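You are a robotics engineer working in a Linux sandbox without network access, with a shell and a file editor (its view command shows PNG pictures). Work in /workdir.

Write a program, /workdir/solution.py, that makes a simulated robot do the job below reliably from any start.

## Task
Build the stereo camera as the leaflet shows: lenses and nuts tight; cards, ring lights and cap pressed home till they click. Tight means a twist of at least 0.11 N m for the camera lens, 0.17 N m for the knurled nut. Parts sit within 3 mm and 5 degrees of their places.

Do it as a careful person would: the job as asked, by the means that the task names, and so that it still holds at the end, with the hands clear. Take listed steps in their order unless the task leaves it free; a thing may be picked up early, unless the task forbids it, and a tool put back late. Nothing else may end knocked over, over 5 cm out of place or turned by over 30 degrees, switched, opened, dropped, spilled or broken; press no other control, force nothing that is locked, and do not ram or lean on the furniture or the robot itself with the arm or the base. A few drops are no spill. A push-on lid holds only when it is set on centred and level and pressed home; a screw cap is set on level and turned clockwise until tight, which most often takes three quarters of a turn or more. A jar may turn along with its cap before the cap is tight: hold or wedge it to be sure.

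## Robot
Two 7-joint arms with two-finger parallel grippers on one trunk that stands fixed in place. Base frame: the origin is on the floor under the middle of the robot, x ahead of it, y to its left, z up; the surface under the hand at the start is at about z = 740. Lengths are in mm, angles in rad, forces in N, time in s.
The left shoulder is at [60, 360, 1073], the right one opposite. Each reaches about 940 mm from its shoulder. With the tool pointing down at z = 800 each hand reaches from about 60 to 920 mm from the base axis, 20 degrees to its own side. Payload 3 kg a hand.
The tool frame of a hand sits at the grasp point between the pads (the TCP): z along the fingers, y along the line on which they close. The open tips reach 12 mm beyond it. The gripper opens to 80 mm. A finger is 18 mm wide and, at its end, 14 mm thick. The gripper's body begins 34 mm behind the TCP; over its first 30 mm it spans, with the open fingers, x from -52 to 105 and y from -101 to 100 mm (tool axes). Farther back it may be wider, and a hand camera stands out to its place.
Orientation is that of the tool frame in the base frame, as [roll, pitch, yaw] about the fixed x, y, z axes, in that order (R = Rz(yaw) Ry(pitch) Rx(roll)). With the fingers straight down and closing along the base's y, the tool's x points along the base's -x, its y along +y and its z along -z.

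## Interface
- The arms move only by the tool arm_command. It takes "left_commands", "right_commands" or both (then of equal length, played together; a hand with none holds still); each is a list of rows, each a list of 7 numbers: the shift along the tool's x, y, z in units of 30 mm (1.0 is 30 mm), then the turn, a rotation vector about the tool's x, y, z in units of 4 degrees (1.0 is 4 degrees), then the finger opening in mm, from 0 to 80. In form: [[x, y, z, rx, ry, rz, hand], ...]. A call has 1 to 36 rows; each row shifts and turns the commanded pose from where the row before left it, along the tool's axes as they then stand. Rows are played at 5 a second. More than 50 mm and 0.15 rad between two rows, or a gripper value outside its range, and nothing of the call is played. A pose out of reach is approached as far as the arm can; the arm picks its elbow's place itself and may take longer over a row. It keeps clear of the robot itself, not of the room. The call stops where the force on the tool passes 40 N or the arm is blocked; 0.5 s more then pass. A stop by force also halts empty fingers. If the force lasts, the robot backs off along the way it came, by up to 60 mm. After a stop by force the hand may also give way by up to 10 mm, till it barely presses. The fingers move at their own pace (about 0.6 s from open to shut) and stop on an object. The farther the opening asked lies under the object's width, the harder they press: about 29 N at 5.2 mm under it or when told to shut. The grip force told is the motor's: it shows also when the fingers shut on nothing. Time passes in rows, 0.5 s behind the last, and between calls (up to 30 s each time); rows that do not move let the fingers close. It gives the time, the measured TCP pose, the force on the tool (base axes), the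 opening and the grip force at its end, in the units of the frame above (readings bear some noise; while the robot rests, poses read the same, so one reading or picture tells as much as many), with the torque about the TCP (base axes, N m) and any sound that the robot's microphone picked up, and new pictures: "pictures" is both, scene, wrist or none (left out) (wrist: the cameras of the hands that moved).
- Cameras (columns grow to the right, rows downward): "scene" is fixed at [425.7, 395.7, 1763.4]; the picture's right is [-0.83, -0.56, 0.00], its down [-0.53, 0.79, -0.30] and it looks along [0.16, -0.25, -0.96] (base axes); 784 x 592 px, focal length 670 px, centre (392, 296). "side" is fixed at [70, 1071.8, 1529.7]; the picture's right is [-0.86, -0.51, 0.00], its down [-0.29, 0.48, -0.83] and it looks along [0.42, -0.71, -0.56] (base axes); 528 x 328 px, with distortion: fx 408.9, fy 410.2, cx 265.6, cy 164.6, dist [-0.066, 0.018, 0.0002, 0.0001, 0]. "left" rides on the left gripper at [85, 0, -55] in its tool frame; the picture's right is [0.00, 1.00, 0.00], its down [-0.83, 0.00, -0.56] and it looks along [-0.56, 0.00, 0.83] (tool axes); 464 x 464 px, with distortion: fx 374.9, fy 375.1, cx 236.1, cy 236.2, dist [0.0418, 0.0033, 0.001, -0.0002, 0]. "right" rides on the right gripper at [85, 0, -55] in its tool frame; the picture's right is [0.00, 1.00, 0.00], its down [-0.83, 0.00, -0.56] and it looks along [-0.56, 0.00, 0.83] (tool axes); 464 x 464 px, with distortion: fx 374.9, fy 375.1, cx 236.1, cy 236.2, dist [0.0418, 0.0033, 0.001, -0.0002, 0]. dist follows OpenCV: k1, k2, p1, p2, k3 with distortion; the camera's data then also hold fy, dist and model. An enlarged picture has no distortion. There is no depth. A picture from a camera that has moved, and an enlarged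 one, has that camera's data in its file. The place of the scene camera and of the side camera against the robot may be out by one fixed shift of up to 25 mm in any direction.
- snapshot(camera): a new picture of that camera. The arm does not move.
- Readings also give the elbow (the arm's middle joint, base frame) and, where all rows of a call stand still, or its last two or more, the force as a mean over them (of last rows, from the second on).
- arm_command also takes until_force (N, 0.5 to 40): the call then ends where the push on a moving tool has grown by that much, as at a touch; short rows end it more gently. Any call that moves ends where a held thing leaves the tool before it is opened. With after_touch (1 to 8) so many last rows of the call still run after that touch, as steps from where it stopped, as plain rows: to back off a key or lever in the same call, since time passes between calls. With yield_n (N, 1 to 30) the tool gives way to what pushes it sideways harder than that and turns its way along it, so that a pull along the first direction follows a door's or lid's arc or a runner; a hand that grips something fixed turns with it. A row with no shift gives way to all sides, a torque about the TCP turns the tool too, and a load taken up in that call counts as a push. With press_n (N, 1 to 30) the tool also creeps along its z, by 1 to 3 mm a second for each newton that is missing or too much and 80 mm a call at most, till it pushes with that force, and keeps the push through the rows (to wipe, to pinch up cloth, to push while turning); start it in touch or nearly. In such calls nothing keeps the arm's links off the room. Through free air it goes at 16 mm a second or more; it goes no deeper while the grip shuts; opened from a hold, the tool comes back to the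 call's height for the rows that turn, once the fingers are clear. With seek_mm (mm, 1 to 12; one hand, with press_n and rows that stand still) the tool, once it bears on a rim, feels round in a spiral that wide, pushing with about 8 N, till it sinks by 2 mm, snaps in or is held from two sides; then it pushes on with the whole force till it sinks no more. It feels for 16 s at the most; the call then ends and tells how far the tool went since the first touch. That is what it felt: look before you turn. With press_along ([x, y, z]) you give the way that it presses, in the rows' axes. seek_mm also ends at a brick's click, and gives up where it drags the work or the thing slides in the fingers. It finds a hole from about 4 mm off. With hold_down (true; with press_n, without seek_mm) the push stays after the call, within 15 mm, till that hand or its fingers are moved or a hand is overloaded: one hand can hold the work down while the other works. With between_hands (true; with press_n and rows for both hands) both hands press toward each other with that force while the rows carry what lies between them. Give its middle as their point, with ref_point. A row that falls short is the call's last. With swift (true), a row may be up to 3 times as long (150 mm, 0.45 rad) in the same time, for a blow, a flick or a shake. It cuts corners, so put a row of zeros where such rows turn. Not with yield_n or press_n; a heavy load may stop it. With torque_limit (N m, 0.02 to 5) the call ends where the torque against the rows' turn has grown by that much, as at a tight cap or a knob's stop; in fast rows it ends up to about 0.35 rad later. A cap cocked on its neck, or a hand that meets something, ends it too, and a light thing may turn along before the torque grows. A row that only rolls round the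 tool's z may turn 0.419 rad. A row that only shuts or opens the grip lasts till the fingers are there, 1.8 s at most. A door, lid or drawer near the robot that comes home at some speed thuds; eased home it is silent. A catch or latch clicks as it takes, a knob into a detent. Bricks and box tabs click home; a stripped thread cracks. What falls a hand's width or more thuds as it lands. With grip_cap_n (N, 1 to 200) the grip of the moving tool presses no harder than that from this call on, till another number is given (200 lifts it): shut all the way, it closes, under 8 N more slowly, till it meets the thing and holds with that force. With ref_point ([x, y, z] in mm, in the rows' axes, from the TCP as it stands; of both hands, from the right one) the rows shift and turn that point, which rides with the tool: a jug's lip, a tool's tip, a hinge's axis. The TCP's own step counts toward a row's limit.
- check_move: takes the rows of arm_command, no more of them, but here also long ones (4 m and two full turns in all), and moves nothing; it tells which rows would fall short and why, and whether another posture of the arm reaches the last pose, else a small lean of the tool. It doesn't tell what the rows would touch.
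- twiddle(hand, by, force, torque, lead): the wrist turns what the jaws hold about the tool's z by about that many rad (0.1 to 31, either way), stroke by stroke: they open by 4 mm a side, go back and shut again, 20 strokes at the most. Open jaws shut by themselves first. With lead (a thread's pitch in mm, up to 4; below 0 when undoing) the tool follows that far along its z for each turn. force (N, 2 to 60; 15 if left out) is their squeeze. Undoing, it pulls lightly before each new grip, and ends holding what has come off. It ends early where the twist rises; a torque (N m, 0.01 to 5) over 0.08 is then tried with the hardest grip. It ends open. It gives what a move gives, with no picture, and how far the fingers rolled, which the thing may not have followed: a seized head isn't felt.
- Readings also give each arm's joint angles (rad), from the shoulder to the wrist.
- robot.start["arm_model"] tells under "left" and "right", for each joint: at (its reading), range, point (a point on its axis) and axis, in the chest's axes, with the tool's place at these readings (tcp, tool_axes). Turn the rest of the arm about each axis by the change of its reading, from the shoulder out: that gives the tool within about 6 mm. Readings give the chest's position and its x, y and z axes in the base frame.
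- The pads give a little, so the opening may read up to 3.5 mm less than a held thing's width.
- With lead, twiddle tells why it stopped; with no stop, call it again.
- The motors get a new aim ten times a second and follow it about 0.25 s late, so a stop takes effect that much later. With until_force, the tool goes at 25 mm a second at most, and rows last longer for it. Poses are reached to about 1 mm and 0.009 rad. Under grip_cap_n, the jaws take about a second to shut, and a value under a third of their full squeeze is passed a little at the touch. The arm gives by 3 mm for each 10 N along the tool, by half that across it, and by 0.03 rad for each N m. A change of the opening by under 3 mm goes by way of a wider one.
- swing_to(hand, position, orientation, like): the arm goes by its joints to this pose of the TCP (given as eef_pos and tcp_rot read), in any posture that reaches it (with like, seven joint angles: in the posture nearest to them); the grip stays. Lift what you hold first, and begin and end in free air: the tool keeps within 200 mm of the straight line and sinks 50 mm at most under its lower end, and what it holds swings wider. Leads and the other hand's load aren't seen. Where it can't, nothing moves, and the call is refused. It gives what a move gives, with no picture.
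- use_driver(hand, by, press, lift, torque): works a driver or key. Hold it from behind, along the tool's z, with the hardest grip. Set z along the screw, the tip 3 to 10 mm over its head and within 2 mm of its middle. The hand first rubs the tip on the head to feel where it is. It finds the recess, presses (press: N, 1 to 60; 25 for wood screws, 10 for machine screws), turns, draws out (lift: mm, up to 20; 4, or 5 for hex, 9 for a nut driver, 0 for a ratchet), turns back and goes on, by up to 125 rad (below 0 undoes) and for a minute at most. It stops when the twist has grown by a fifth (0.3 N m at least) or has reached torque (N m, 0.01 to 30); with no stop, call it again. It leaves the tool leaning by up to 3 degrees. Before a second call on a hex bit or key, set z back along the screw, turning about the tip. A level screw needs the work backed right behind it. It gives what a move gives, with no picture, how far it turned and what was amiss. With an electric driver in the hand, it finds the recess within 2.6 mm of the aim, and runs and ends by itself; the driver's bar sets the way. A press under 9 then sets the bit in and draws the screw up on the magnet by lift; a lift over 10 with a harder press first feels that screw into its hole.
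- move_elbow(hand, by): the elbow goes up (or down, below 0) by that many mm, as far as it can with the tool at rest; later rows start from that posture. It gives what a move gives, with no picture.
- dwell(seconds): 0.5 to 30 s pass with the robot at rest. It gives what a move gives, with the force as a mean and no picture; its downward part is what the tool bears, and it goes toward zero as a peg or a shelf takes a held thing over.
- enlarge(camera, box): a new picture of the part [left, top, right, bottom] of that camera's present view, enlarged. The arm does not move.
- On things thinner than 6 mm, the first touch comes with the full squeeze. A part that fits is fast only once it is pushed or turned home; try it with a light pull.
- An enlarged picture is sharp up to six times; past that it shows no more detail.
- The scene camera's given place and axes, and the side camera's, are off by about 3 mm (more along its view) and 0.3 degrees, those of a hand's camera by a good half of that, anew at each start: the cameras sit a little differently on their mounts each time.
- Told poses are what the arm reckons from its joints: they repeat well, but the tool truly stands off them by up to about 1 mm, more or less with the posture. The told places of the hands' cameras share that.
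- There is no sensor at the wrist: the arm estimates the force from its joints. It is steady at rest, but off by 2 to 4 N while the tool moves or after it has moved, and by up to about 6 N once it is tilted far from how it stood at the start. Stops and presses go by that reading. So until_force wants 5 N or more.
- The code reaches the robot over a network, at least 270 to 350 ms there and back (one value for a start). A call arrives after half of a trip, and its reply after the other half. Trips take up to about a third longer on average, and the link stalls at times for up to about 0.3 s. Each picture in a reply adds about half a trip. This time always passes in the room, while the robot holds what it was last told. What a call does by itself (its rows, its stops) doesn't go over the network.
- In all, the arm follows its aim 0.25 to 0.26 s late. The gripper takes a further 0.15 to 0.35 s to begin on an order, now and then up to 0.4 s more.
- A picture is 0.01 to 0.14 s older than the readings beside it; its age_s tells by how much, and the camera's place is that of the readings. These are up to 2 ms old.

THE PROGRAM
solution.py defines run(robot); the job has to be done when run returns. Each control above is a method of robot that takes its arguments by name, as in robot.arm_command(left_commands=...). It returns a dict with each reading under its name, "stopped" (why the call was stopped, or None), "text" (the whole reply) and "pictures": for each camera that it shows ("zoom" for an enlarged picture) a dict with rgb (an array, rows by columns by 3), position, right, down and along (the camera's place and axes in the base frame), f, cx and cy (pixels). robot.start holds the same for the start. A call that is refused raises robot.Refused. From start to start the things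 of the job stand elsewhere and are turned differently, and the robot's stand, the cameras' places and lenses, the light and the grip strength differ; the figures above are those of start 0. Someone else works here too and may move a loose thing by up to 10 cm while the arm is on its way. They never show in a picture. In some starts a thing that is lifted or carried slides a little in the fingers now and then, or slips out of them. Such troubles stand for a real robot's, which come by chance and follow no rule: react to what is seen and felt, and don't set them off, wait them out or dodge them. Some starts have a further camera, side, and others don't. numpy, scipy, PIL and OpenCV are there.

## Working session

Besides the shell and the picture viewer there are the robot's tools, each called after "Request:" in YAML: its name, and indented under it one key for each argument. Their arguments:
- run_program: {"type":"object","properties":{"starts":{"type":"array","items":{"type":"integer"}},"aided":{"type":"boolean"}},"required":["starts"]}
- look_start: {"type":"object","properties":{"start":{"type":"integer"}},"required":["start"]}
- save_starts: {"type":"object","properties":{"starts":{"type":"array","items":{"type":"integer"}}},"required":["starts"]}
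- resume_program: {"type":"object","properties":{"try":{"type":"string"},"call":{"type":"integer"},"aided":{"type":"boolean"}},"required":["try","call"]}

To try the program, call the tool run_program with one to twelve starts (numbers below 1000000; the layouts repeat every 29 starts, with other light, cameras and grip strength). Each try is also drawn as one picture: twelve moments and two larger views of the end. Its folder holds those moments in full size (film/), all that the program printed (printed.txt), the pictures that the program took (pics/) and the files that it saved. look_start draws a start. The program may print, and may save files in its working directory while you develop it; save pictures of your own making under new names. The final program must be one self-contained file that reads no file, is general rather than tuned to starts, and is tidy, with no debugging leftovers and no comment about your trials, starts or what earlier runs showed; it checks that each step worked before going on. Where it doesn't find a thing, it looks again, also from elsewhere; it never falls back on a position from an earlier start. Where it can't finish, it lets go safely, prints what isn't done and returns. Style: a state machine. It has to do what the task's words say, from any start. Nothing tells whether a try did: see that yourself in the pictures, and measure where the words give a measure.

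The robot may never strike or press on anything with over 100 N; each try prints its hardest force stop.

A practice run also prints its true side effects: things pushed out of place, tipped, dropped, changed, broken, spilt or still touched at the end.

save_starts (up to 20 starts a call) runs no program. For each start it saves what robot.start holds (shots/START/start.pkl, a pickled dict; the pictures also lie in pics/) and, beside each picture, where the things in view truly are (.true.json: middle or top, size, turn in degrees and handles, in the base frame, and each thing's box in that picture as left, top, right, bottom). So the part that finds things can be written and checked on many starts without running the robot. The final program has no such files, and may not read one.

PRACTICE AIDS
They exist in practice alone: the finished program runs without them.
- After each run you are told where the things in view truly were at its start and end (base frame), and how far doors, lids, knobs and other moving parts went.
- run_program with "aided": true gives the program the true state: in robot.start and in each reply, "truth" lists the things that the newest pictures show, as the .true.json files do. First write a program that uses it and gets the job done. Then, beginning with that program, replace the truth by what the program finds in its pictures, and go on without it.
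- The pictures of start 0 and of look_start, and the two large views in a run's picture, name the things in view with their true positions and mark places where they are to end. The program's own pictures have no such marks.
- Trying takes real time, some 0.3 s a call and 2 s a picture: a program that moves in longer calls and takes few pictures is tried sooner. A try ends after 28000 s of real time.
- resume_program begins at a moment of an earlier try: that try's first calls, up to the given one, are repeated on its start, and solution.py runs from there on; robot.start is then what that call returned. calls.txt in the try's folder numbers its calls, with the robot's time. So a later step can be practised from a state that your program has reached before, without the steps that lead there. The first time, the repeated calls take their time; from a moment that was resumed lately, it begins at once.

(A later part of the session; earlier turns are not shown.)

```bash
cd /workdir && cat src/f_build.py src/z_debug.py
```

```text
# ---------------------------------------------------------------------------------------------
# The state machine
# ---------------------------------------------------------------------------------------------

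SEARCH_ORDER = ('hood', 'leaflet', 'green card', 'blue card', 'holder', 'ring light', 'projector',
                'cube', 'filter', 'cap', 'nut', 'lens')
HOLDER_FLOOR = TABLE + 5
CLEAR_HEIGHT = TABLE + 92       # above any loose part
MOST_SETBACKS = 6               # for one step

# Where the hands look from, as [x, y, z, yaw, tilt]: first from the robot's side, then from others.
FIRST_VIEWS = {'left': [(620, 480, 1150, 0, 20), (740, 300, 1100, 0, 0), (620, 180, 1150, 0, 20)],
               'right': [(620, -340, 1150, 0, 20), (740, -160, 1100, 0, 0), (620, -100, 1150, 0, 20)]}
OTHER_VIEWS = {'left': [(720, 620, 1060, 30, 15), (790, 380, 1060, -90, 15), (770, 160, 1060, -90, 15),
                        (520, 200, 1060, -90, 25)],
               'right': [(720, -400, 1060, -30, 15), (790, -300, 1060, 90, 15), (770, -130, 1060, 90, 15),
                         (520, -150, 1060, 90, 25)]}


class Builder:
    """Works through the leaflet. Each state is a method that returns the next one."""

    def __init__(self, robot):
        self.robot = robot
        self.arms = [Arm(robot, 'left'), Arm(robot, 'right')]
        self.base, self.mounted, self.loose, self.fixtures = None, [], [], {}
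        self.tabletop = None
        self.move = None
        self.setbacks, self.failed = 0, []
        self.watchful, self.stale = True, False

    def run(self):
        state = self.survey
        while state:
            try:
                state = state()
            except (Setback, self.robot.Refused) as trouble:
                print(f'Setback: {trouble}')
                self.setbacks += 1
                state = self.recover if self.setbacks <= MOST_SETBACKS + 3 else None
        for kind, _ in STEPS[len(self.mounted):]:
            print(f'Not done: {kind}')

    @property
    def assembly(self):
        return [self.base] + self.mounted if self.base else []

    @property
    def scene(self):
        return self.assembly + self.loose + list(self.fixtures.values())

    def seat(self):
        """Where the part of the present step belongs, judged from the part that takes it."""
        kind, along = step = STEPS[len(self.mounted)]
        seat = nominal_seat(self.base, step)
        host = self.host(seat)
        seat.position[:2] = host.to_room([0 if host.kind == 'cube' else along, 0, 0])[:2]
        return seat

    def host(self, seat):
        return min((thing for thing in self.assembly if thing.kind == SEATINGS[seat.kind].host),
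                   key=lambda thing: np.linalg.norm(thing.position - seat.position))

    # ----- Getting about -----

    def clear_height(self, arm, poses):
        """The least height of the TCP at which hand and load clear everything at these poses."""
        load = [arm.load.outline(10.0)] if arm.load else []
        points = np.vstack([BODY_POINTS, finger_points(round(arm.opening))] + load)
        poses = np.array([at_height(pose, 0) for pose in poses])
        return max(16 - Ground(self.scene).headroom(poses, points, 18).min(),
                   CLEAR_HEIGHT - TABLE - Ground([]).headroom(poses, points, 2).min())

    def travel(self, arm, goal):
        """Takes a hand over everything to a pose, or as far down toward it as is clear."""
        for other in self.arms:
            if other is not arm:
                self.park(other)
        self.cross(arm, np.array(goal, float))

    def cross(self, arm, goal):
        pace = STEADY if arm.load and arm.load.kind in ('hood', 'base') else SWIFT
        goal = arm.drawn_in([at_height(goal, max(goal[2], self.clear_height(arm, [goal])))])[0]
        start, change = arm.pose, goal - arm.pose
        count = int(max(np.linalg.norm(change[:2]) / pace[0], np.linalg.norm(change[3:]) / pace[1])) + 1
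        path = np.linspace(at_height(start, max(start[2], CLEAR_HEIGHT)), goal, 3 * count + 1)
        path[:, 2] = np.maximum(path[:, 2], self.clear_height(arm, arm.drawn_in(path)))
        if path[0, 2] > start[2] + 1:
            arm.to_height(path[0, 2], STEADY).wait()
        for pose in arm.drawn_in(path[3::3]):
            arm.to(pose, (1.4 * pace[0], pace[1] + 0.1) if pace is SWIFT else pace)
        if path[-1, 2] > goal[2] + 1:
            arm.wait().to(goal, STEADY)
        arm.wait().play(swift=pace is SWIFT)
        if np.abs(arm.measured - goal).max() > 3:
            arm.to(goal).wait().play()
        if np.abs(arm.measured - goal).max() > 6:
            raise Setback(f'the {arm.side} arm fell short')

    def park(self, arm):
        rest = np.array([420, 570 * arm.sign, 1040, 0, 0, 0])
        if np.abs(arm.pose - rest).max() > 10:
            self.cross(arm, rest)

    # ----- Looking -----

    def observe(self, arm):
        """Takes a picture, and notes if it shows something near the hand that is not on the map."""
        view = arm.look()
        if self.watchful:
            survey = Survey([view])
            for thing in self.scene + ([arm.held] if arm.load else []):
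                survey.explain(thing, 10.0)
            strange = survey.share(set(HUES) - {'table', 'blue'}, TABLE + 10) > 0.8
            near = np.linalg.norm(GRID - arm.pose[:2], axis=2) < 220
            strange = (strange & near & self.tabletop).astype(np.uint8)
            self.stale |= bool(cv2.erode(strange, np.ones((4, 4), np.uint8)).any())
        return view

    def locate_assembly(self, view, seat, load=()):
        """Fits what is built so far, above all around a seat."""
        scene = self.scene + list(load)
        group = [thing.placed(thing.position, thing.axes) for thing in self.assembly]
        rest = [thing for thing in scene if thing not in self.assembly]
        fit([view], group, rest, on_table(self.base, 4, 1.0), focus=seat.position)
        rise = slide(Z, 0.7)
        score, count = fit([view], group, rest, on_table(self.base, 1, 0.5) + [rise], False, seat.position)
        if score < 0.45 or count < 60:
            raise Setback('the base is not where it was')
        self.base, self.mounted = group[0], group[1:]
        host = self.host(seat)
        if host is not self.base:
            ways = [slide(X, 0.4), slide(Y, 0.4), swivel(Z, 0.2)]
            fit([view], [host], self.assembly + rest, ways, False, seat.position)

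    def measure_load(self, arm, view):
        """Fits the held part, to learn how it lies in the fingers."""
        along, across, _ = turn(Z, arm.pose[3]).T
        firm = [slide(along, 1.5), slide(across, 0.7), slide(Z, 0.7), swivel(across, 0.3)]
        slipped = [slide(along, 4), slide(Z, 5), swivel(across, 6), slide(across, 0.7)]
        tries = []
        for ways, handicap in ((firm, 0.0), (slipped, 0.1)):
            part = arm.held
            ways = ways + ([] if part.looks_round else [swivel(Z, 0.5)])
            tries.append((fit([view], [part], self.scene, ways)[0] - handicap, part))
        score, part = max(tries, key=lambda item: item[0])
        if score > 0.3:
            arm.note_load(part, arm.measured)

    def search(self, views):
        """Finds the base and all parts still to be fitted. Tells whether none is missing."""
        survey = Survey(views)
        self.tabletop = survey.tabletop if self.tabletop is None else self.tabletop
        wanted = [kind for kind, _ in STEPS[len(self.mounted):]]
        self.loose = []
        if not self.find_assembly(survey):
            return False
        for thing in self.assembly:
            survey.explain(thing)
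        for kind in SEARCH_ORDER:
            if kind in ('leaflet', 'holder'):
                self.find_fixture(survey, kind)
                continue
            model = standing(kind, 0, 0, 0, HOLDER_FLOOR if 'card' in kind else TABLE)
            for sure, thing in survey.find(model, wanted.count(kind), self.scene):
                if sure > 0.28:
                    self.loose.append(thing)
                    survey.explain(thing)
        return len(self.loose) == len(wanted)

    def find_assembly(self, survey):
        if self.mounted:
            group = self.assembly
            view = survey.best_view(self.base, self.loose)
            if fit([view], group, [], on_table(self.base, 5, 2))[0] > 0.45:
                return True
        anchor = next((thing for thing in self.mounted if thing.kind == 'hood'), self.base)
        model = standing(anchor.kind, 0, 0, 0, anchor.position[2]) if anchor else standing('base', 0, 0)
        found = [thing for sure, thing in survey.find(model, 1, []) if sure > 0.4]
        if found and self.mounted:
            twist = swivel(Z, wrap(found[0].yaw - anchor.yaw, SYMMETRY[anchor.kind]))
            twist[:2] = (found[0].position - anchor.position)[:2]
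            pivot = anchor.position
            for thing in self.assembly:
                thing.shift(twist, pivot)
        elif found:
            self.base = found[0]
        return bool(found)

    def find_fixture(self, survey, kind):
        """Notes the leaflet, or the holder that the cards stand in."""
        cards = [thing.position[:2] for thing in self.loose if 'card' in thing.kind]
        if kind not in self.fixtures:
            if kind == 'leaflet' and (board := survey.leaflet()):
                self.fixtures[kind] = board
            if kind == 'holder' and len(cards) == 2 and 45 < np.linalg.norm(cards[1] - cards[0]) < 75:
                yaw = np.degrees(np.arctan2(*(cards[1] - cards[0])[::-1]))
                self.fixtures[kind] = standing(kind, *np.mean(cards, 0), yaw)
        if kind in self.fixtures:
            survey.explain(self.fixtures[kind], 4.0)

    # ----- States -----

    def survey(self):
        views = []
        for places in (FIRST_VIEWS, OTHER_VIEWS):
            for arm in self.arms:
                for place in places[arm.side]:
                    self.travel(arm, [*place, 0])
                    views.append(arm.look())
            if self.search(views):
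                break
        self.stale = False
        if not self.base:
            raise Setback('the base is nowhere to be seen')
        return self.calibrate

    def calibrate(self):
        """Each hand looks at the base from three sides to learn how its camera sits."""
        for arm in self.arms[::-1]:
            if arm.mount is None:
                views = []
                for twist in (0, 80, -80):
                    yaw = arm.bearing(self.base.position) + twist
                    self.travel(arm, [*self.base.position[:2], 900, yaw, 0, 0])
                    views.append(self.observe(arm))
                mount, score, misfit = calibrate(views, self.base, self.scene)
                if score < 0.5 or misfit > 0.6:
                    raise Setback('the base is not where it was')
                arm.mount = mount
        return self.choose

    def choose(self):
        if len(self.mounted) == len(STEPS):
            return self.finish
        if self.stale:
            self.watchful = False
            return self.survey
        others = self.assembly + list(self.fixtures.values())
        planner = Planner(self.arms, self.loose, others, self.tabletop, self.failed)
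        self.move = planner.next_move(self.base, self.seat(), not self.mounted)
        if not self.move:
            raise Setback(f'there is no way to fetch a {self.seat().kind}')
        return self.sight if self.move.is_step and self.move.part.kind == 'hood' else self.approach

    def sight(self):
        """The hood hides the base from the hand that holds it, so that hand looks beforehand."""
        arm = self.move.arm
        self.travel(arm, at_height(self.move.place, 900))
        self.locate_assembly(self.observe(arm), self.move.target)
        self.move.target = self.seat()
        return self.approach

    def approach(self):
        move, arm = self.move, self.move.arm
        arm.opening = move.grip.wide
        self.travel(arm, at_height(move.pick, move.pick[2] + (90 if move.part.kind == 'hood' else 60)))
        view = self.observe(arm)
        part = move.part.placed(move.part.position, move.part.axes)
        others = [thing for thing in self.scene if thing is not move.part]
        score, count = fit([view], [part], others, on_table(part, 4, 2 if part.bounds.half[0] > 100 else 5))
        if score < 0.4 or count < 25:
            raise Setback(f'the {part.kind} is not where it was')
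        if self.stale:
            return self.choose
        move.pick = move.grip.pose(part, move.pick[3] + wrap(part.yaw - move.part.yaw), move.pick[4])
        move.part.position, move.part.axes = part.position, part.axes
        return self.grasp

    def grasp(self):
        move, arm = self.move, self.move.arm
        if not arm.reaches([at_height(move.pick, arm.pose[2]), move.pick]):
            self.failed.append((arm, move.pick))
            raise Setback(f'the {move.part.kind} is out of reach this way')
        arm.to_over(move.pick, move.part.middle[2] + move.part.bounds.half[2] + 20 - move.pick[2])
        if arm.to(move.pick, GUARDED).play(until_force=10) and arm.pose[2] > move.pick[2] + 2:
            self.failed.append((arm, move.pick))
            raise Setback(f'the hand met something above the {move.part.kind}')
        arm.grip(0).wait().play(grip_cap_n=200)
        if abs(arm.reading('grip_width') - move.grip.width) > 2.5:
            self.failed.append((arm, move.pick))
            raise Setback(f'the fingers missed the {move.part.kind}')
        arm.note_load(move.part, move.pick)
        if move.part is self.base:
            self.base = None
        else:
            self.loose.remove(move.part)
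        arm.to_height(arm.pose[2] + 14, (7, 2))
        return self.carry

    def carry(self):
        move, arm = self.move, self.move.arm
        self.travel(arm, move.place)
        self.check_hold(arm)
        view = self.observe(arm)
        self.measure_load(arm, view)
        if move.is_step and arm.load.kind != 'hood':
            self.locate_assembly(view, move.target, [arm.held])
            move.target = self.seat()
        return self.set_down

    def check_hold(self, arm):
        if abs(arm.reading('grip_width') - self.move.grip.width) > 2.5:
            raise Setback(f'the {arm.load.kind} has left the fingers')

    def set_down(self):
        """Lowers the part by touch, and feels for the opening if it lands on the rim."""
        move, arm = self.move, self.move.arm
        kind = move.part.kind
        seating = SEATINGS[kind] if move.is_step or 'card' in kind else Seating(0, 0, 4)
        goal = arm.pose_for(move.target, move.place)
        goal[2] += THREADS[kind].travel if move.is_step and kind in THREADS else 0
        arm.sounds = ''
        arm.to_over(goal, 70 if kind == 'hood' else seating.depth + 18)
        if not arm.to(at_height(goal, goal[2] + seating.depth + 6), GUARDED).play(until_force=9):
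            arm.to(at_height(arm.pose + goal - arm.measured, arm.pose[2] - 2), CREEP)
        for force in (6, 12):
            arm.to_height(goal[2] - 0.3 * force - 3, CREEP).play(until_force=force)
            if arm.pose[2] - goal[2] < seating.entered:
                break
        else:
            if move.is_step:
                arm.wait(3).play(press_n=9, seek_mm=3)
        self.check_hold(arm)
        if arm.measured[2] - goal[2] > seating.entered + (1.5 if kind in THREADS else 0):
            raise Setback(f'the {kind} does not go in')
        if not move.is_step:
            return self.release
        return self.screw if kind in THREADS else self.press if seating.clicks else self.release

    def press(self):
        arm = self.move.arm
        home = arm.pose_for(self.move.target, arm.pose)[2]
        arm.to_height(home - 8, CREEP).play(until_force=18)
        return self.release

    def screw(self):
        """Turns the part on, stroke by stroke, till the pads slip at the torque wanted."""
        move, arm = self.move, self.move.arm
        thread, centre = THREADS[move.part.kind], arm.held.position
        start = at_height(arm.pose, move.grip.pose(move.target, 0, thread.tilt)[2])
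        arc = [turned_about(start, centre, -angle) for angle in np.linspace(0, thread.stroke, 2 + int(thread.stroke / 20))]
        for index, pose in enumerate(arc[1:]):
            sway = 0.8 * np.array([np.cos(2 * index), np.sin(2 * index), 0, 0, 0, 0])
            arm.to(at_height(pose + sway * (thread.tilt != 0), arm.pose[2]), (5, 8))
        arm.play(press_n=4)

        def stroke(opening, slow):
            arm.grip(move.grip.loose)
            for pose in arc[-2::-1]:
                arm.to(pose, (30, 21))
            arm.grip(opening).wait(2 * slow)
            for pose in arc[1:]:
                arm.to(pose, (30, 7 if slow and thread.tilt else 21))
            arm.wait()

        part, arm.load = arm.held, None
        for _ in range(int(thread.degrees / thread.stroke) - 1):
            stroke(move.grip.width - 2, False)
            if len(arm.rows) > 24:
                arm.play(swift=True)
        if arm.rows:
            arm.play(swift=True)
        tight = 0
        for _ in range(4 + int(700 / thread.stroke)):
            stroke(0, True)
            arm.play(swift=True, grip_cap_n=thread.squeeze)
            if abs(arm.reading('grip_width') - move.grip.width) > 2.5:
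                break
            loaded = arm.reading('wrist_torque')[2]
            arm.grip(move.grip.loose).play()
            tight += loaded - arm.reading('wrist_torque')[2] > thread.torque
            if tight == 2:
                break
        self.is_tight = tight == 2
        self.placed = part.placed([*part.position[:2], move.target.position[2]], move.target.axes)
        return self.release

    def release(self):
        move, arm = self.move, self.move.arm
        part = arm.held if arm.load else self.placed
        arm.grip(move.grip.loose).wait()
        arm.load = None
        arm.to_height(arm.pose[2] + 24, (8, 2))
        if move.is_step:
            return self.inspect
        part = standing(part.kind, *part.position[:2], part.yaw, move.target.position[2])
        if part.kind == 'base':
            self.base = part
        else:
            self.loose.append(part)
        self.cross(arm, arm.pose)
        return self.choose

    def inspect(self):
        """Looks whether the part sits where it should."""
        move, arm = self.move, self.move.arm
        self.loose.append(move.target)
        self.cross(arm, at_height(move.place, move.place[2] + (95 if move.part.kind == 'hood' else 60)))
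        view = self.observe(arm)
        self.loose.remove(move.target)
        if move.part.kind != 'hood':
            self.locate_assembly(view, move.target, [move.target])
        part = self.seat()
        _, across, _ = turn(Z, arm.pose[3]).T
        score, _ = fit([view], [part], self.scene, [slide(Z, 3), slide(across, 1)])
        gap = part.position[2] - self.seat().position[2]
        if score < 0.4 or abs(gap) > 2.2:
            raise Setback(f'the {part.kind} does not sit in its place')
        self.mounted.append(self.seat())
        self.setbacks, self.failed, self.watchful = 0, [], True
        return self.choose

    def recover(self):
        """Puts back what is still held, frees the hands and looks the table over again."""
        move = self.move
        for arm in self.arms:
            arm.rows, arm.pose = [], arm.measured
            if arm.load and abs(arm.reading('grip_width') - move.grip.width) < 2.5:
                arm.to_height(arm.pose[2] + 15, (5, 2))
                self.move = Move(arm, move.grip, move.part, move.pick, move.part, move.pick, 0, False)
                self.stale = True
                return self.carry
            arm.load = None
            if arm.opening < arm.reading('grip_width') + 4:
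                arm.grip(arm.reading('grip_width') + 8).wait()
            arm.to_height(max(arm.pose[2], self.clear_height(arm, [arm.pose])), (15, 2)).play()
        return self.survey if self.setbacks <= MOST_SETBACKS else self.finish

    def finish(self):
        for arm in self.arms:
            self.park(arm)


def run(robot):
    Builder(robot).run()


# ===== development hooks =====
import pickle, time, traceback
LOG = open('log.txt', 'w')
CALLS = [0]
TRUTH = {}
NAME = {'camera base': 'base', 'camera cube': 'cube', 'pattern projector': 'projector', 'camera hood': 'hood', 'lens filter': 'filter', 'image card': 'green card', 'power card': 'blue card', 'camera lens': 'lens', 'knurled nut': 'nut', 'ring light': 'ring light', 'projector cap': 'cap'}
VIEWS = []
def log(*a):
    LOG.write(' '.join(str(np.round(x, 2).tolist()) if isinstance(x, (np.ndarray, float, np.floating)) else str(x) for x in a) + '\n'); LOG.flush()
class Spy:
    def __init__(s, r): s.r = r; s.start = r.start; s.Refused = r.Refused; s.last = r.start
    def __getattr__(s, name):
        def call(**k):
            out = getattr(s.r, name)(**k); CALLS[0] += 1
            if 't' in out: s.last = out
            if out.get('truth'): TRUTH['now'] = out['truth']
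            if name == 'arm_command':
                h = 'left' if 'left_commands' in k else 'right'
                log('   .', CALLS[0], out['t'], h[0], len(k[h + '_commands']), {a[:5]: b for a, b in k.items() if 'comm' not in a and a not in ('swift', 'press_along')} or '', out[h + '_eef_pos'], 'F', out[h + '_wrist_force'], 'Tz', out[h + '_wrist_torque'][2], 'w', out[h + '_grip_width'], out[h + '_grip_force'],
                    [l[:150].replace('the force on the tool changed by as much as was asked', 'force') for l in out['text'].split('\n') if l and not l.startswith(('left_', 'right_', 'chest', 't:', 'left joints', 'right joints'))] or '')
            if name == 'check_move' and 'would fall short' in out['text']: log('   check', out['text'][:400])
            return out
        return call
def truth_near(thing):
    c = [t for t in TRUTH.get('now', []) if NAME.get(t['name']) == thing.kind]
    if not c: return ''
    t = min(c, key=lambda t: np.linalg.norm(np.array(t['centre']) - thing.middle))
    return 'truth %s yaw %s tilt %s foot %s' % (t['centre'], t['yaw'], t['tilt'], t['foot_top_z'][0])
_fit = fit
def fit(views, group, scene, ways, search=True, focus=None):
    p, a = group[0].position.copy(), group[0].axes.copy()
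    r = _fit(views, group, scene, ways, search, focus)
    import sys
    who = sys._getframe(1).f_code.co_name
    if who not in ('confirm', 'calibrate'):
        g = group[0]
        log('      fit', who, g.kind, len(group), 'score %.2f n %d' % r, 'moved', g.position - p, Rotation.from_matrix(g.axes @ a.T).as_rotvec(degrees=True), 'at', g.position, round(g.yaw, 1), truth_near(g))
    return r
_look = Arm.look
def look(s):
    v = _look(s); VIEWS.append((CALLS[0], s.side, v.rgb, v.focal, v.centre, v.eye.copy(), v.axes.copy(), s.measured, float(s.reading('grip_width')), TRUTH.get('now')))
    log('   look', len(VIEWS) - 1, s.measured)
    return v
Arm.look = look
def wrap_state(name):
    f = getattr(Builder, name)
    def g(s):
        log('==', name, s.robot.last['t'], len(s.mounted))
        t0 = time.process_time()
        try: r = f(s)
        except Exception as e:
            log('!!', name, type(e).__name__, e, '' if isinstance(e, Setback) else traceback.format_exc()); raise
        if name == 'choose' and s.move and r.__name__ in ('sight', 'approach'):
            m = s.move; log('   plan', m.arm.side, m.part.kind, 'step' if m.is_step else 'relocate', m.grip.width, m.pick, '->', m.place, 'cost', m.cost, 'cpu', time.process_time() - t0)
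        if name == 'survey': log('   found', [(t.kind[:5], *t.position[:2].round().astype(int).tolist(), round(t.yaw)) for t in s.scene])
        if name == 'calibrate': log('   mounts', *[np.r_[a.mount[:3], np.degrees(a.mount[3:])] for a in s.arms])
        if s.stale: log('   STALE')
        return r
    g.__name__ = name
    setattr(Builder, name, g)
for n in STATES_TO_LOG: wrap_state(n)
def run(robot):
    b = Builder(Spy(robot))
    try: b.run()
    finally:
        log('end', b.robot.last['t'], len(b.mounted))
        pickle.dump([(v[0], v[1], cv2.imencode('.png', v[2])[1]) + v[3:] for v in VIEWS], open('views.pkl', 'wb'))
```

```bash
cd /workdir && cat src/a_shapes.py src/b_vision.py
```

```text
"""Builds the stereo camera of the leaflet.

The hand cameras find every part by its colour and then fit a model of its shape to the edges in
the picture. A planner picks hand, wrist turn and lean for each part so that the hand stays clear
of everything else, and a state machine works through the leaflet, checking each step.
Lengths are in mm, angles in degrees and forces in N, all in the robot's base frame.
"""
from dataclasses import dataclass
from functools import lru_cache
from itertools import product

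import cv2
import numpy as np
from scipy.spatial.transform import Rotation

# ---------------------------------------------------------------------------------------------
# Shapes
# ---------------------------------------------------------------------------------------------

TABLE = 740.0
X, Y, Z = np.eye(3)

PALETTE = {
    'table': (80, 128, 165), 'hand': (0, 0, 0), 'grey': (190, 194, 190), 'white': (225, 226, 215),
    'slate': (115, 120, 120), 'black': (32, 36, 40), 'red': (205, 38, 36), 'wine': (80, 32, 36),
    'gold': (190, 160, 65), 'yellow': (230, 192, 22), 'orange': (228, 118, 40),
    'green': (48, 150, 76), 'blue': (42, 100, 195), 'navy': (36, 52, 98),
    'purple': (112, 72, 185), 'smoke': (50, 44, 66),
}
COLOURS = list(PALETTE)


def unit(vector):
    return vector / np.maximum(np.linalg.norm(vector, axis=-1, keepdims=True), 1e-9)


def turn(axis, degrees):
    return Rotation.from_rotvec(np.radians(degrees) * np.asarray(axis, float)).as_matrix()


def wrap(angle, period=360.0):
    return (angle + period / 2) % period - period / 2


@dataclass
class Solid:
    """An upright prism, round or square, that may have a hole of the same form through it."""
    colour: str
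    is_round: bool
    centre: np.ndarray
    half: np.ndarray
    hole: np.ndarray

    def _span(self, origin, rays, half):
        """Where rays enter and leave the endless prism of this half size."""
        if self.is_round:
            a = (rays[:, :2] ** 2).sum(1) + 1e-12
            b = rays[:, :2] @ origin[:2]
            square = b * b - a * (origin[:2] @ origin[:2] - half[0] ** 2)
            root = np.sqrt(np.maximum(square, 0))
            return np.where(square > 0, (-b - root) / a, np.inf), (root - b) / a
        middle, width = -origin[:2] / rays[:, :2], half[:2] / np.abs(rays[:, :2])
        return (middle - width).max(1), (middle + width).min(1)

    def hit(self, origin, rays):
        """How far each ray goes before it meets the solid."""
        origin = origin - self.centre
        middle, width = -origin[2] / rays[:, 2], self.half[2] / np.abs(rays[:, 2])
        enter, leave = self._span(origin, rays, self.half)
        enter, leave = np.maximum(enter, middle - width), np.minimum(leave, middle + width)
        if self.hole.any():
            near, far = self._span(origin, rays, self.hole)
            enter = np.where((near < enter) & (enter < far), far, enter)
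        return np.where((enter < leave) & (enter > 0), enter, np.inf)

    def distance(self, points):
        """How far points are from the solid, taken as filled; below zero inside it."""
        off = np.abs(points - self.centre)
        if self.is_round:
            off = np.c_[np.hypot(off[:, 0], off[:, 1]), off[:, 2]] - self.half[1:]
        else:
            off = off - self.half
        return np.linalg.norm(np.maximum(off, 0), axis=1) + np.minimum(off.max(1), 0)

    def grown(self, pad):
        return Solid(self.colour, self.is_round, self.centre, self.half + pad, np.zeros(2))

    def corners(self):
        """Points that span the solid."""
        a = np.linspace(0, 2 * np.pi, 16, False)
        ring = np.c_[np.cos(a), np.sin(a)] if self.is_round else product((1, -1), repeat=2)
        return self.centre + self.half * [[x, y, z] for x, y in ring for z in (1, -1)]

    def edges(self, eye, step):
        """Points and directions along all lines that can show as an edge from `eye`."""
        lines, points, tangents = [], [], []
        for half in (self.half[:2], self.hole) if self.hole.any() else (self.half[:2],):
            for z in (-self.half[2], self.half[2]):
                if self.is_round:
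                    a = np.linspace(0, 2 * np.pi, max(10, int(6.3 * half[0] / step)), False)
                    points.append(np.c_[half[0] * np.cos(a), half[0] * np.sin(a), z + 0 * a])
                    tangents.append(np.c_[-np.sin(a), np.cos(a), 0 * a])
                else:
                    ring = np.array([[1, 1, 1], [-1, 1, 1], [-1, -1, 1], [1, -1, 1]]) * [*half, z]
                    lines += zip(ring, np.roll(ring, 1, axis=0))
        if self.is_round:
            dx, dy = (eye - self.centre)[:2]
            spread = np.arccos(min(1.0, self.half[0] / (np.hypot(dx, dy) + 1e-9)))
            a = np.arctan2(dy, dx) + np.array([spread, -spread])
            posts = self.half[0] * np.c_[np.cos(a), np.sin(a)]
        else:
            posts = self.half[:2] * list(product((1, -1), repeat=2))
        lines += [(np.r_[p, -self.half[2]], np.r_[p, self.half[2]]) for p in posts]
        for start, end in lines:
            count = int(np.linalg.norm(end - start) / step)
            points.append(start + np.outer((np.arange(count) + 0.5) / max(count, 1), end - start))
            tangents.append(np.tile(unit(end - start), (count, 1)))
        return np.vstack(points) + self.centre, np.vstack(tangents)


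def block(colour, length, width, low, high, x=0.0, y=0.0, hole=(0, 0)):
    return Solid(colour, False, np.array([x, y, (low + high) / 2]),
                 np.array([length, width, high - low]) / 2, np.array(hole) / 2)


def tube(colour, diameter, low, high, x=0.0, bore=0.0):
    return Solid(colour, True, np.array([x, 0, (low + high) / 2]),
                 np.array([diameter, diameter, high - low]) / 2, np.array([bore, bore]) / 2)


def card(colour):
    return [block(colour, 10, 37.5, 10, 48), block('gold', 5.5, 27, 0, 10)]


def window(x, length, bore, collar):
    """A stretch of the hood's roof with a round hole in it."""
    return [block('yellow', length, 54, 74, 78, x, hole=(bore, bore)),
            tube('yellow', collar, 74, 78, x, bore)]


# Each shape stands on z = 0. The base's x runs along it, from the green slot to the blue one.
SHAPES = {
    'base': [block('grey', 320, 74.6, 0, 12), block('black', 31.8, 42, 12, 22, hole=(25, 35)),
             block('green', 11.4, 34.5, 12, 22, -37.5), block('blue', 11.4, 34.5, 12, 22, 37.5),
             *(block('black', 37.8, 37.8, 12, 22, x, hole=(31, 31)) for x in (-75, 75)),
             *(tube('grey', 6, 12, 24.5, x) for x in (-141, 141))],
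    'holder': [block('slate', 110, 50, 0, 5),
               *(block('slate', 12.5, 34.5, 5, 15, x) for x in (-30, 30))],
    'green card': card('green'),
    'blue card': card('blue'),
    'projector': [block('gold', 23.4, 33.8, 0, 45.6), tube('black', 17.6, 45.6, 61.8),
                  tube('wine', 12, 61, 61.9)],
    'cube': [block('red', 29.6, 29.6, 0, 31), tube('grey', 28, 31, 37.6, bore=21),
             tube('red', 21, 31, 37.5, bore=20.8)],
    'lens': [tube('grey', 20, 0, 5.2), tube('black', 29.5, 5.2, 31.2),
             tube('white', 29.6, 24.8, 27.2), tube('navy', 21.6, 30, 31.3)],
    'hood': [block('yellow', 310, 41, 0, 5), block('yellow', 210, 54, 0, 74, hole=(204, 48)),
             block('black', 204, 48, 5, 70), *window(0, 90, 13, 20), tube('yellow', 20, 78, 84, 0, 13),
             *window(-75, 60, 23.5, 42), tube('yellow', 42, 78, 84, -75, 35),
             *window(75, 60, 23.5, 42), tube('yellow', 42, 78, 84, 75, 35)],
    'nut': [tube('grey', 16, 0, 3.3), tube('grey', 24.5, 3.3, 16), tube('black', 6.5, 15, 16.1)],
    'filter': [tube('purple', 33.3, 0, 14.2, bore=26.5), tube('smoke', 26.5, 0.1, 14.1)],
    'ring light': [tube('white', 54, 0, 17.8, bore=27.4), tube('black', 27.4, 17, 17.7)],
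    'cap': [tube('orange', 29.6, 0, 14.9)],
}


@dataclass(eq=False)
class Thing:
    """A set of solids somewhere in the room."""
    kind: str
    position: np.ndarray
    axes: np.ndarray
    solids: list = None

    def __post_init__(self):
        self.solids = self.solids or SHAPES[self.kind]
        low = np.min([s.centre - s.half for s in self.solids], axis=0)
        high = np.max([s.centre + s.half for s in self.solids], axis=0)
        self.bounds = Solid('', False, (low + high) / 2, (high - low) / 2, np.zeros(2))

    @property
    def yaw(self):
        return np.degrees(np.arctan2(self.axes[1, 0], self.axes[0, 0]))

    @property
    def middle(self):
        return self.to_room(self.bounds.centre)

    @property
    def looks_round(self):
        """Whether a turn about the vertical leaves it as it is."""
        return all(s.is_round for s in self.solids) and abs(self.axes[2, 2]) > 0.9

    def to_room(self, points):
        return np.asarray(points, float) @ self.axes.T + self.position

    def to_own(self, points):
        return (points - self.position) @ self.axes

    def placed(self, position, axes):
        return Thing(self.kind, np.array(position, float), axes, self.solids)

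    def shift(self, twist, pivot):
        """Moves it by twist[:3] and turns it by the rotation vector twist[3:] about `pivot`."""
        rotation = Rotation.from_rotvec(twist[3:]).as_matrix()
        self.position = pivot + rotation @ (self.position - pivot) + twist[:3]
        self.axes = rotation @ self.axes

    def outline(self, step=6.0):
        return self.to_room(np.vstack([s.edges(X * 1e3, step)[0] for s in self.solids]))

    def distance(self, points):
        own = self.to_own(points)
        return np.min([solid.distance(own) for solid in self.solids], axis=0)


def standing(kind, x, y, yaw=0.0, z=TABLE):
    return Thing(kind, np.array([x, y, z], float), turn(Z, yaw))


def fingers(opening, pad=0.0):
    """The two fingers in the tool frame, each grown by `pad` on all sides."""
    return [block('hand', length + 2 * pad, outer - inner + 2 * pad, low - pad, high + pad,
                  y=side * (opening + inner + outer) / 2)
            for side in (-1, 1)
            for length, inner, outer, low, high in (
                (18, 0, 14.5, -7, 12), (20, 8, 21, -13, -7), (22, 11, 26.5, -34, -13))]


HAND_BODY = [block('hand', 40, 206, -112, -34), block('hand', 24, 32, -82, -46, x=-40),
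             block('hand', 36, 28, -82, -48, x=90), block('hand', 90, 180, -190, -108)]


# ---------------------------------------------------------------------------------------------
# Fitting shapes to pictures
# ---------------------------------------------------------------------------------------------

def log_colour(rgb):
    return np.log(np.asarray(rgb, np.float32) + 12)


TONES = log_colour(list(PALETTE.values()))


class View:
    """A picture without distortion, and where it was taken from."""

    def __init__(self, picture, hand=None, mount=np.zeros(6)):
        self.rgb = np.ascontiguousarray(picture['rgb'], np.uint8)
        self.tones = log_colour(cv2.GaussianBlur(self.rgb.astype(np.float32), (0, 0), 0.8))
        self.focal = float(picture['f'])
        self.centre = np.array([picture['cx'], picture['cy']], float)
        self.eye = np.array(picture['position'], float)
        self.axes = np.array([picture['right'], picture['down'], picture['along']], float).T
        self.hand = hand
        self.remount(mount)

    def remount(self, error):
        """Corrects the camera's place by a shift and a turn in its own axes."""
        self.eye = self.eye + self.axes @ error[:3]
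        self.axes = self.axes @ Rotation.from_rotvec(error[3:]).as_matrix()

    def project(self, points):
        own = (points - self.eye) @ self.axes
        depth = np.maximum(own[..., 2], 1e-3)
        return self.centre + self.focal * own[..., :2] / depth[..., None], depth

    def rays(self, pixels):
        flat = (np.atleast_2d(pixels) - self.centre) / self.focal
        return np.c_[flat, np.ones(len(flat))] @ self.axes.T + 1e-9

    def on_level(self, pixels, z):
        rays = self.rays(pixels)
        return self.eye + rays * ((z - self.eye[2]) / np.minimum(rays[:, 2:], -1e-3))

    def inside(self, pixels, border=0.0):
        size = np.array(self.rgb.shape[1::-1])
        return ((pixels >= border) & (pixels <= size - 1 - border)).all(-1)

    def render(self, pixels, things):
        """The colour and the depth that the models give at these pixels."""
        rays = self.rays(pixels)
        depth = np.where(rays[:, 2] < 0, (TABLE - self.eye[2]) / rays[:, 2], 1e6)
        colour = np.zeros(len(rays), int)
        for thing in things + ([self.hand] if self.hand else []):
            eye, own = thing.to_own(self.eye), rays @ thing.axes
            near = np.flatnonzero((thing.bounds.hit(eye, own) < depth)
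                                  | (thing.bounds.distance(eye[None]) < 0))
            for solid in thing.solids if len(near) else ():
                hit = solid.hit(eye, own[near])
                front = hit < depth[near]
                depth[near[front]] = hit[front]
                colour[near[front]] = COLOURS.index(solid.colour)
        return colour, depth


class Edges:
    """The edges that a group of things should show in a view, and the picture across them.

    For each edge point, `strength` tells how much the picture looks like the expected change of
    colour at each of the offsets `across` (mm); `pull` is the way in the room that offsets count.
    """

    def __init__(self, view, group, scene, reach, focus=None):
        scale = view.focal / max(np.linalg.norm(group[0].middle - view.eye), 30)
        step = max(1.5 if max(t.bounds.half[0] for t in group) < 60 else 2.5, 2.5 / scale)
        found = [(thing.to_room(p), t @ thing.axes.T) for thing in group for solid in thing.solids
                 for p, t in [solid.edges(thing.to_own(view.eye), step)]]
        points, tangents = (np.vstack(part) for part in zip(*found))
        pixels, depth = view.project(points)
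        keep = view.inside(pixels, 4) & (depth > 15)
        points, tangents, pixels, depth = points[keep], tangents[keep], pixels[keep], depth[keep]
        along = unit(view.project(points + 0.1 * tangents)[0] - pixels)
        normal, per_mm = along[:, ::-1] * [1, -1], view.focal / depth[:, None]
        things = group + [thing for thing in scene if thing not in group]
        gap = normal * np.maximum(0.4 * per_mm, 0.7)
        colour, seen = view.render(np.vstack([pixels - gap, pixels + gap]), things)
        colour, seen = colour.reshape(2, -1), seen.reshape(2, -1)
        keep = ((colour[0] != colour[1]) & (colour != COLOURS.index('hand')).all(0)
                & (np.abs(seen.min(0) - depth) < 2 + 3 / per_mm[:, 0]))
        self.points, pixels, normal, per_mm = points[keep], pixels[keep], normal[keep], per_mm[keep]
        self.pull = np.c_[normal, -((pixels - view.centre) * normal).sum(1) / view.focal]
        self.pull = self.pull @ view.axes.T
        self.weight = np.ones(len(self.points))
        if focus is not None:
            self.weight /= 1 + ((self.points - focus) ** 2).sum(1) / 60 ** 2
        self.tolerance = max(0.5, 1.0 / scale)
        pitch = self.tolerance / 3
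        count = int(reach / pitch) + 2
        self.across = np.arange(-count, count + 1) * pitch
        self.strength = np.zeros((0, len(self.across)))
        if len(self.points):
            change = TONES[colour[1, keep]] - TONES[colour[0, keep]]
            offsets = np.arange(-count - 4, count + 5) * pitch
            path = pixels[:, None] + (normal * per_mm)[:, None] * offsets[:, None]
            self.strength = self._steps(view, path.astype(np.float32), change)

    @staticmethod
    def _steps(view, path, change):
        """Steps in colour along each path. Hue counts more than brightness, which shadows alter."""
        key = change - 0.85 * change.mean(1, keepdims=True)
        key /= np.maximum((key * change).sum(1, keepdims=True), 0.05)
        tones = cv2.remap(view.tones, path[..., 0], path[..., 1], cv2.INTER_LINEAR,
                          borderMode=cv2.BORDER_REPLICATE)
        level = (tones * key[:, None].astype(np.float32)).sum(2)
        kernel = np.array([[-1, -2, -2, -1.5, 0, 1.5, 2, 2, 1]], np.float32) / 5.5
        return np.maximum(cv2.filter2D(level, -1, kernel)[:, 4:-4], 0)

    def slopes(self, pivot):
        """How each edge point's offset changes with a shift and a turn about `pivot`."""
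        return np.c_[self.pull, np.cross(self.points - pivot, self.pull)]

    def nearest(self, spread):
        """For each edge point, the offset of the best step near it and how much it counts."""
        rows = np.arange(len(self.points))
        padded = np.pad(self.strength, ((0, 0), (1, 1)), constant_values=np.inf)
        peaks = (self.strength >= padded[:, :-2]) & (self.strength > padded[:, 2:])
        merit = peaks * np.minimum(self.strength, 0.8) * np.exp(-0.5 * (self.across / spread) ** 2)
        best = np.clip(merit.argmax(1), 1, len(self.across) - 2)
        before, peak, after = (self.strength[rows, best + k] for k in (-1, 0, 1))
        fraction = np.clip(0.5 * (after - before) / np.maximum(2 * peak - before - after, 1e-6), -1, 1)
        offset = self.across[best] + fraction * (self.across[1] - self.across[0])
        return offset, self.weight * peaks[rows, best] * np.clip((peak - 0.1) / 0.3, 0, 1)


def solve(slopes, offsets, weights, tolerance, stiffness, pulled=0.0):
    """Robust least squares, with a spring of `stiffness` that pulls the answer to `pulled`."""
    answer = np.zeros(slopes.shape[1])
    for width in (4, 2, 1, 1):
        share = weights / (1 + ((offsets - slopes @ answer) / (width * tolerance)) ** 2)
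        answer = np.linalg.solve((slopes.T * share) @ slopes + np.diag(stiffness),
                                 (slopes.T * share) @ offsets + stiffness * pulled)
    return answer


def slide(axis, spread):
    return np.r_[axis, 0, 0, 0] * spread


def swivel(axis, degrees):
    return np.r_[0, 0, 0, axis] * np.radians(degrees)


def on_table(thing, spread, degrees):
    """The ways in which a standing thing may be off its assumed place, each at its likely size."""
    ways = [slide(X, spread), slide(Y, spread)]
    return ways if thing.looks_round else ways + [swivel(Z, degrees)]


def fit(views, group, scene, ways, search=True, focus=None):
    """Moves a rigid group of things along `ways` till its edges lie on those in the views.

    Returns the share of edge points that then match, and how many there are.
    """
    ways = np.array(ways).T
    pivot = group[0].middle if focus is None else focus
    size = np.linalg.norm(group[0].bounds.half)
    extent = np.linalg.norm(ways[:3], axis=0) + size * np.linalg.norm(ways[3:], axis=0)
    moved, score, count = np.zeros(ways.shape[1]), 0.0, 0
    for stage in range(0 if search else 1, 4):
        reach = 2.2 * np.linalg.norm(extent[:3]) if stage == 0 else 3.0
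        edges = [Edges(view, group, scene, reach, focus) for view in views]
        edges = [e for e in edges if len(e.points)]
        count = sum(len(e.points) for e in edges)
        if count < 8:
            return 0.0, count
        slopes = [e.slopes(pivot) @ ways for e in edges]
        tolerance = np.mean([e.tolerance for e in edges])
        if stage == 0:
            step = best_on_grid(edges, slopes, extent)
        else:
            offsets, weights = (np.concatenate(part) for part in zip(
                *(e.nearest(tolerance * (3 if stage == 1 else 1.5)) for e in edges)))
            step = solve(np.vstack(slopes), offsets, weights, tolerance,
                         np.full(len(moved), 2.0), -moved)
            close = np.abs(offsets - np.vstack(slopes) @ step) < 1.3 * tolerance
            score = (weights * close).sum() / sum(e.weight.sum() for e in edges)
        moved += step
        for thing in group:
            thing.shift(ways @ step, pivot)
        pivot = pivot + (ways @ step)[:3]
    return score, count


def best_on_grid(edges, slopes, extent):
    """Tries the first three ways on a grid of twice their likely size; gives the best step."""
    ticks = [np.linspace(-2, 2, 2 * int(np.clip(2 * e / 1.2, 1, 8)) + 1) for e in extent[:3]]
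    grid = np.array(list(product(*ticks)))
    cell = max(e * (t[1] - t[0]) for e, t in zip(extent, ticks))
    merit = np.zeros(len(grid))
    for e, slope in zip(edges, slopes):
        pitch, some = e.across[1] - e.across[0], slice(None, None, len(e.points) // 250 + 1)
        kernel = np.ones((1, 2 * int(cell / pitch / 2) + 1), np.uint8)
        strength = cv2.dilate(np.minimum(e.strength[some], 0.6), kernel)
        index = np.rint((slope[some, :len(ticks)] @ grid.T - e.across[0]) / pitch).astype(int)
        merit += e.weight[some] @ np.take_along_axis(strength, index.clip(0, len(e.across) - 1), 1)
    best = grid[(merit * (1 - 0.01 * (grid ** 2).sum(1))).argmax()]
    return np.r_[best, np.zeros(len(extent) - len(best))]


def calibrate(views, base, scene):
    """How a hand camera is off its told place, from views of the base at several wrist turns."""
    spread = np.r_[[2.0] * 3, [0.004] * 3]
    total, scores = np.zeros(6), []
    for stage in range(5):
        slopes, offsets, weights, scores = [], [], [], []
        for view in views:
            copy = base.placed(base.position, base.axes)
            others = [thing for thing in scene if thing is not base]
            scores.append(fit([view], [copy], others, on_table(base, 4, 1), stage == 0)[0])
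            edges = Edges(view, [copy], others, 3.0)
            offset, weight = edges.nearest(1.0)
            true = base.to_room(copy.to_own(edges.points))
            camera = edges.slopes(view.eye)
            slopes.append(np.c_[-camera[:, :3] @ view.axes, -camera[:, 3:] @ view.axes,
                                edges.slopes(base.position)[:, [0, 1, 5]]])
            offsets.append(offset + ((edges.points - true) * edges.pull).sum(1))
            weights.append(weight)
        step = solve(np.vstack(slopes), np.concatenate(offsets), np.concatenate(weights), 0.7,
                     np.r_[8 / spread ** 2, 1e-3, 1e-3, 1], np.r_[-total, 0, 0, 0])
        total += step[:6]
        base.shift(np.r_[step[6:8], 0, 0, 0, step[8]], base.position)
        for view in views:
            view.remount(step[:6])
    misfit = [np.average(np.abs(o), weights=w + 1e-9) for o, w in zip(offsets, weights) if len(o)]
    return total, min(scores), max(misfit, default=np.inf)
```

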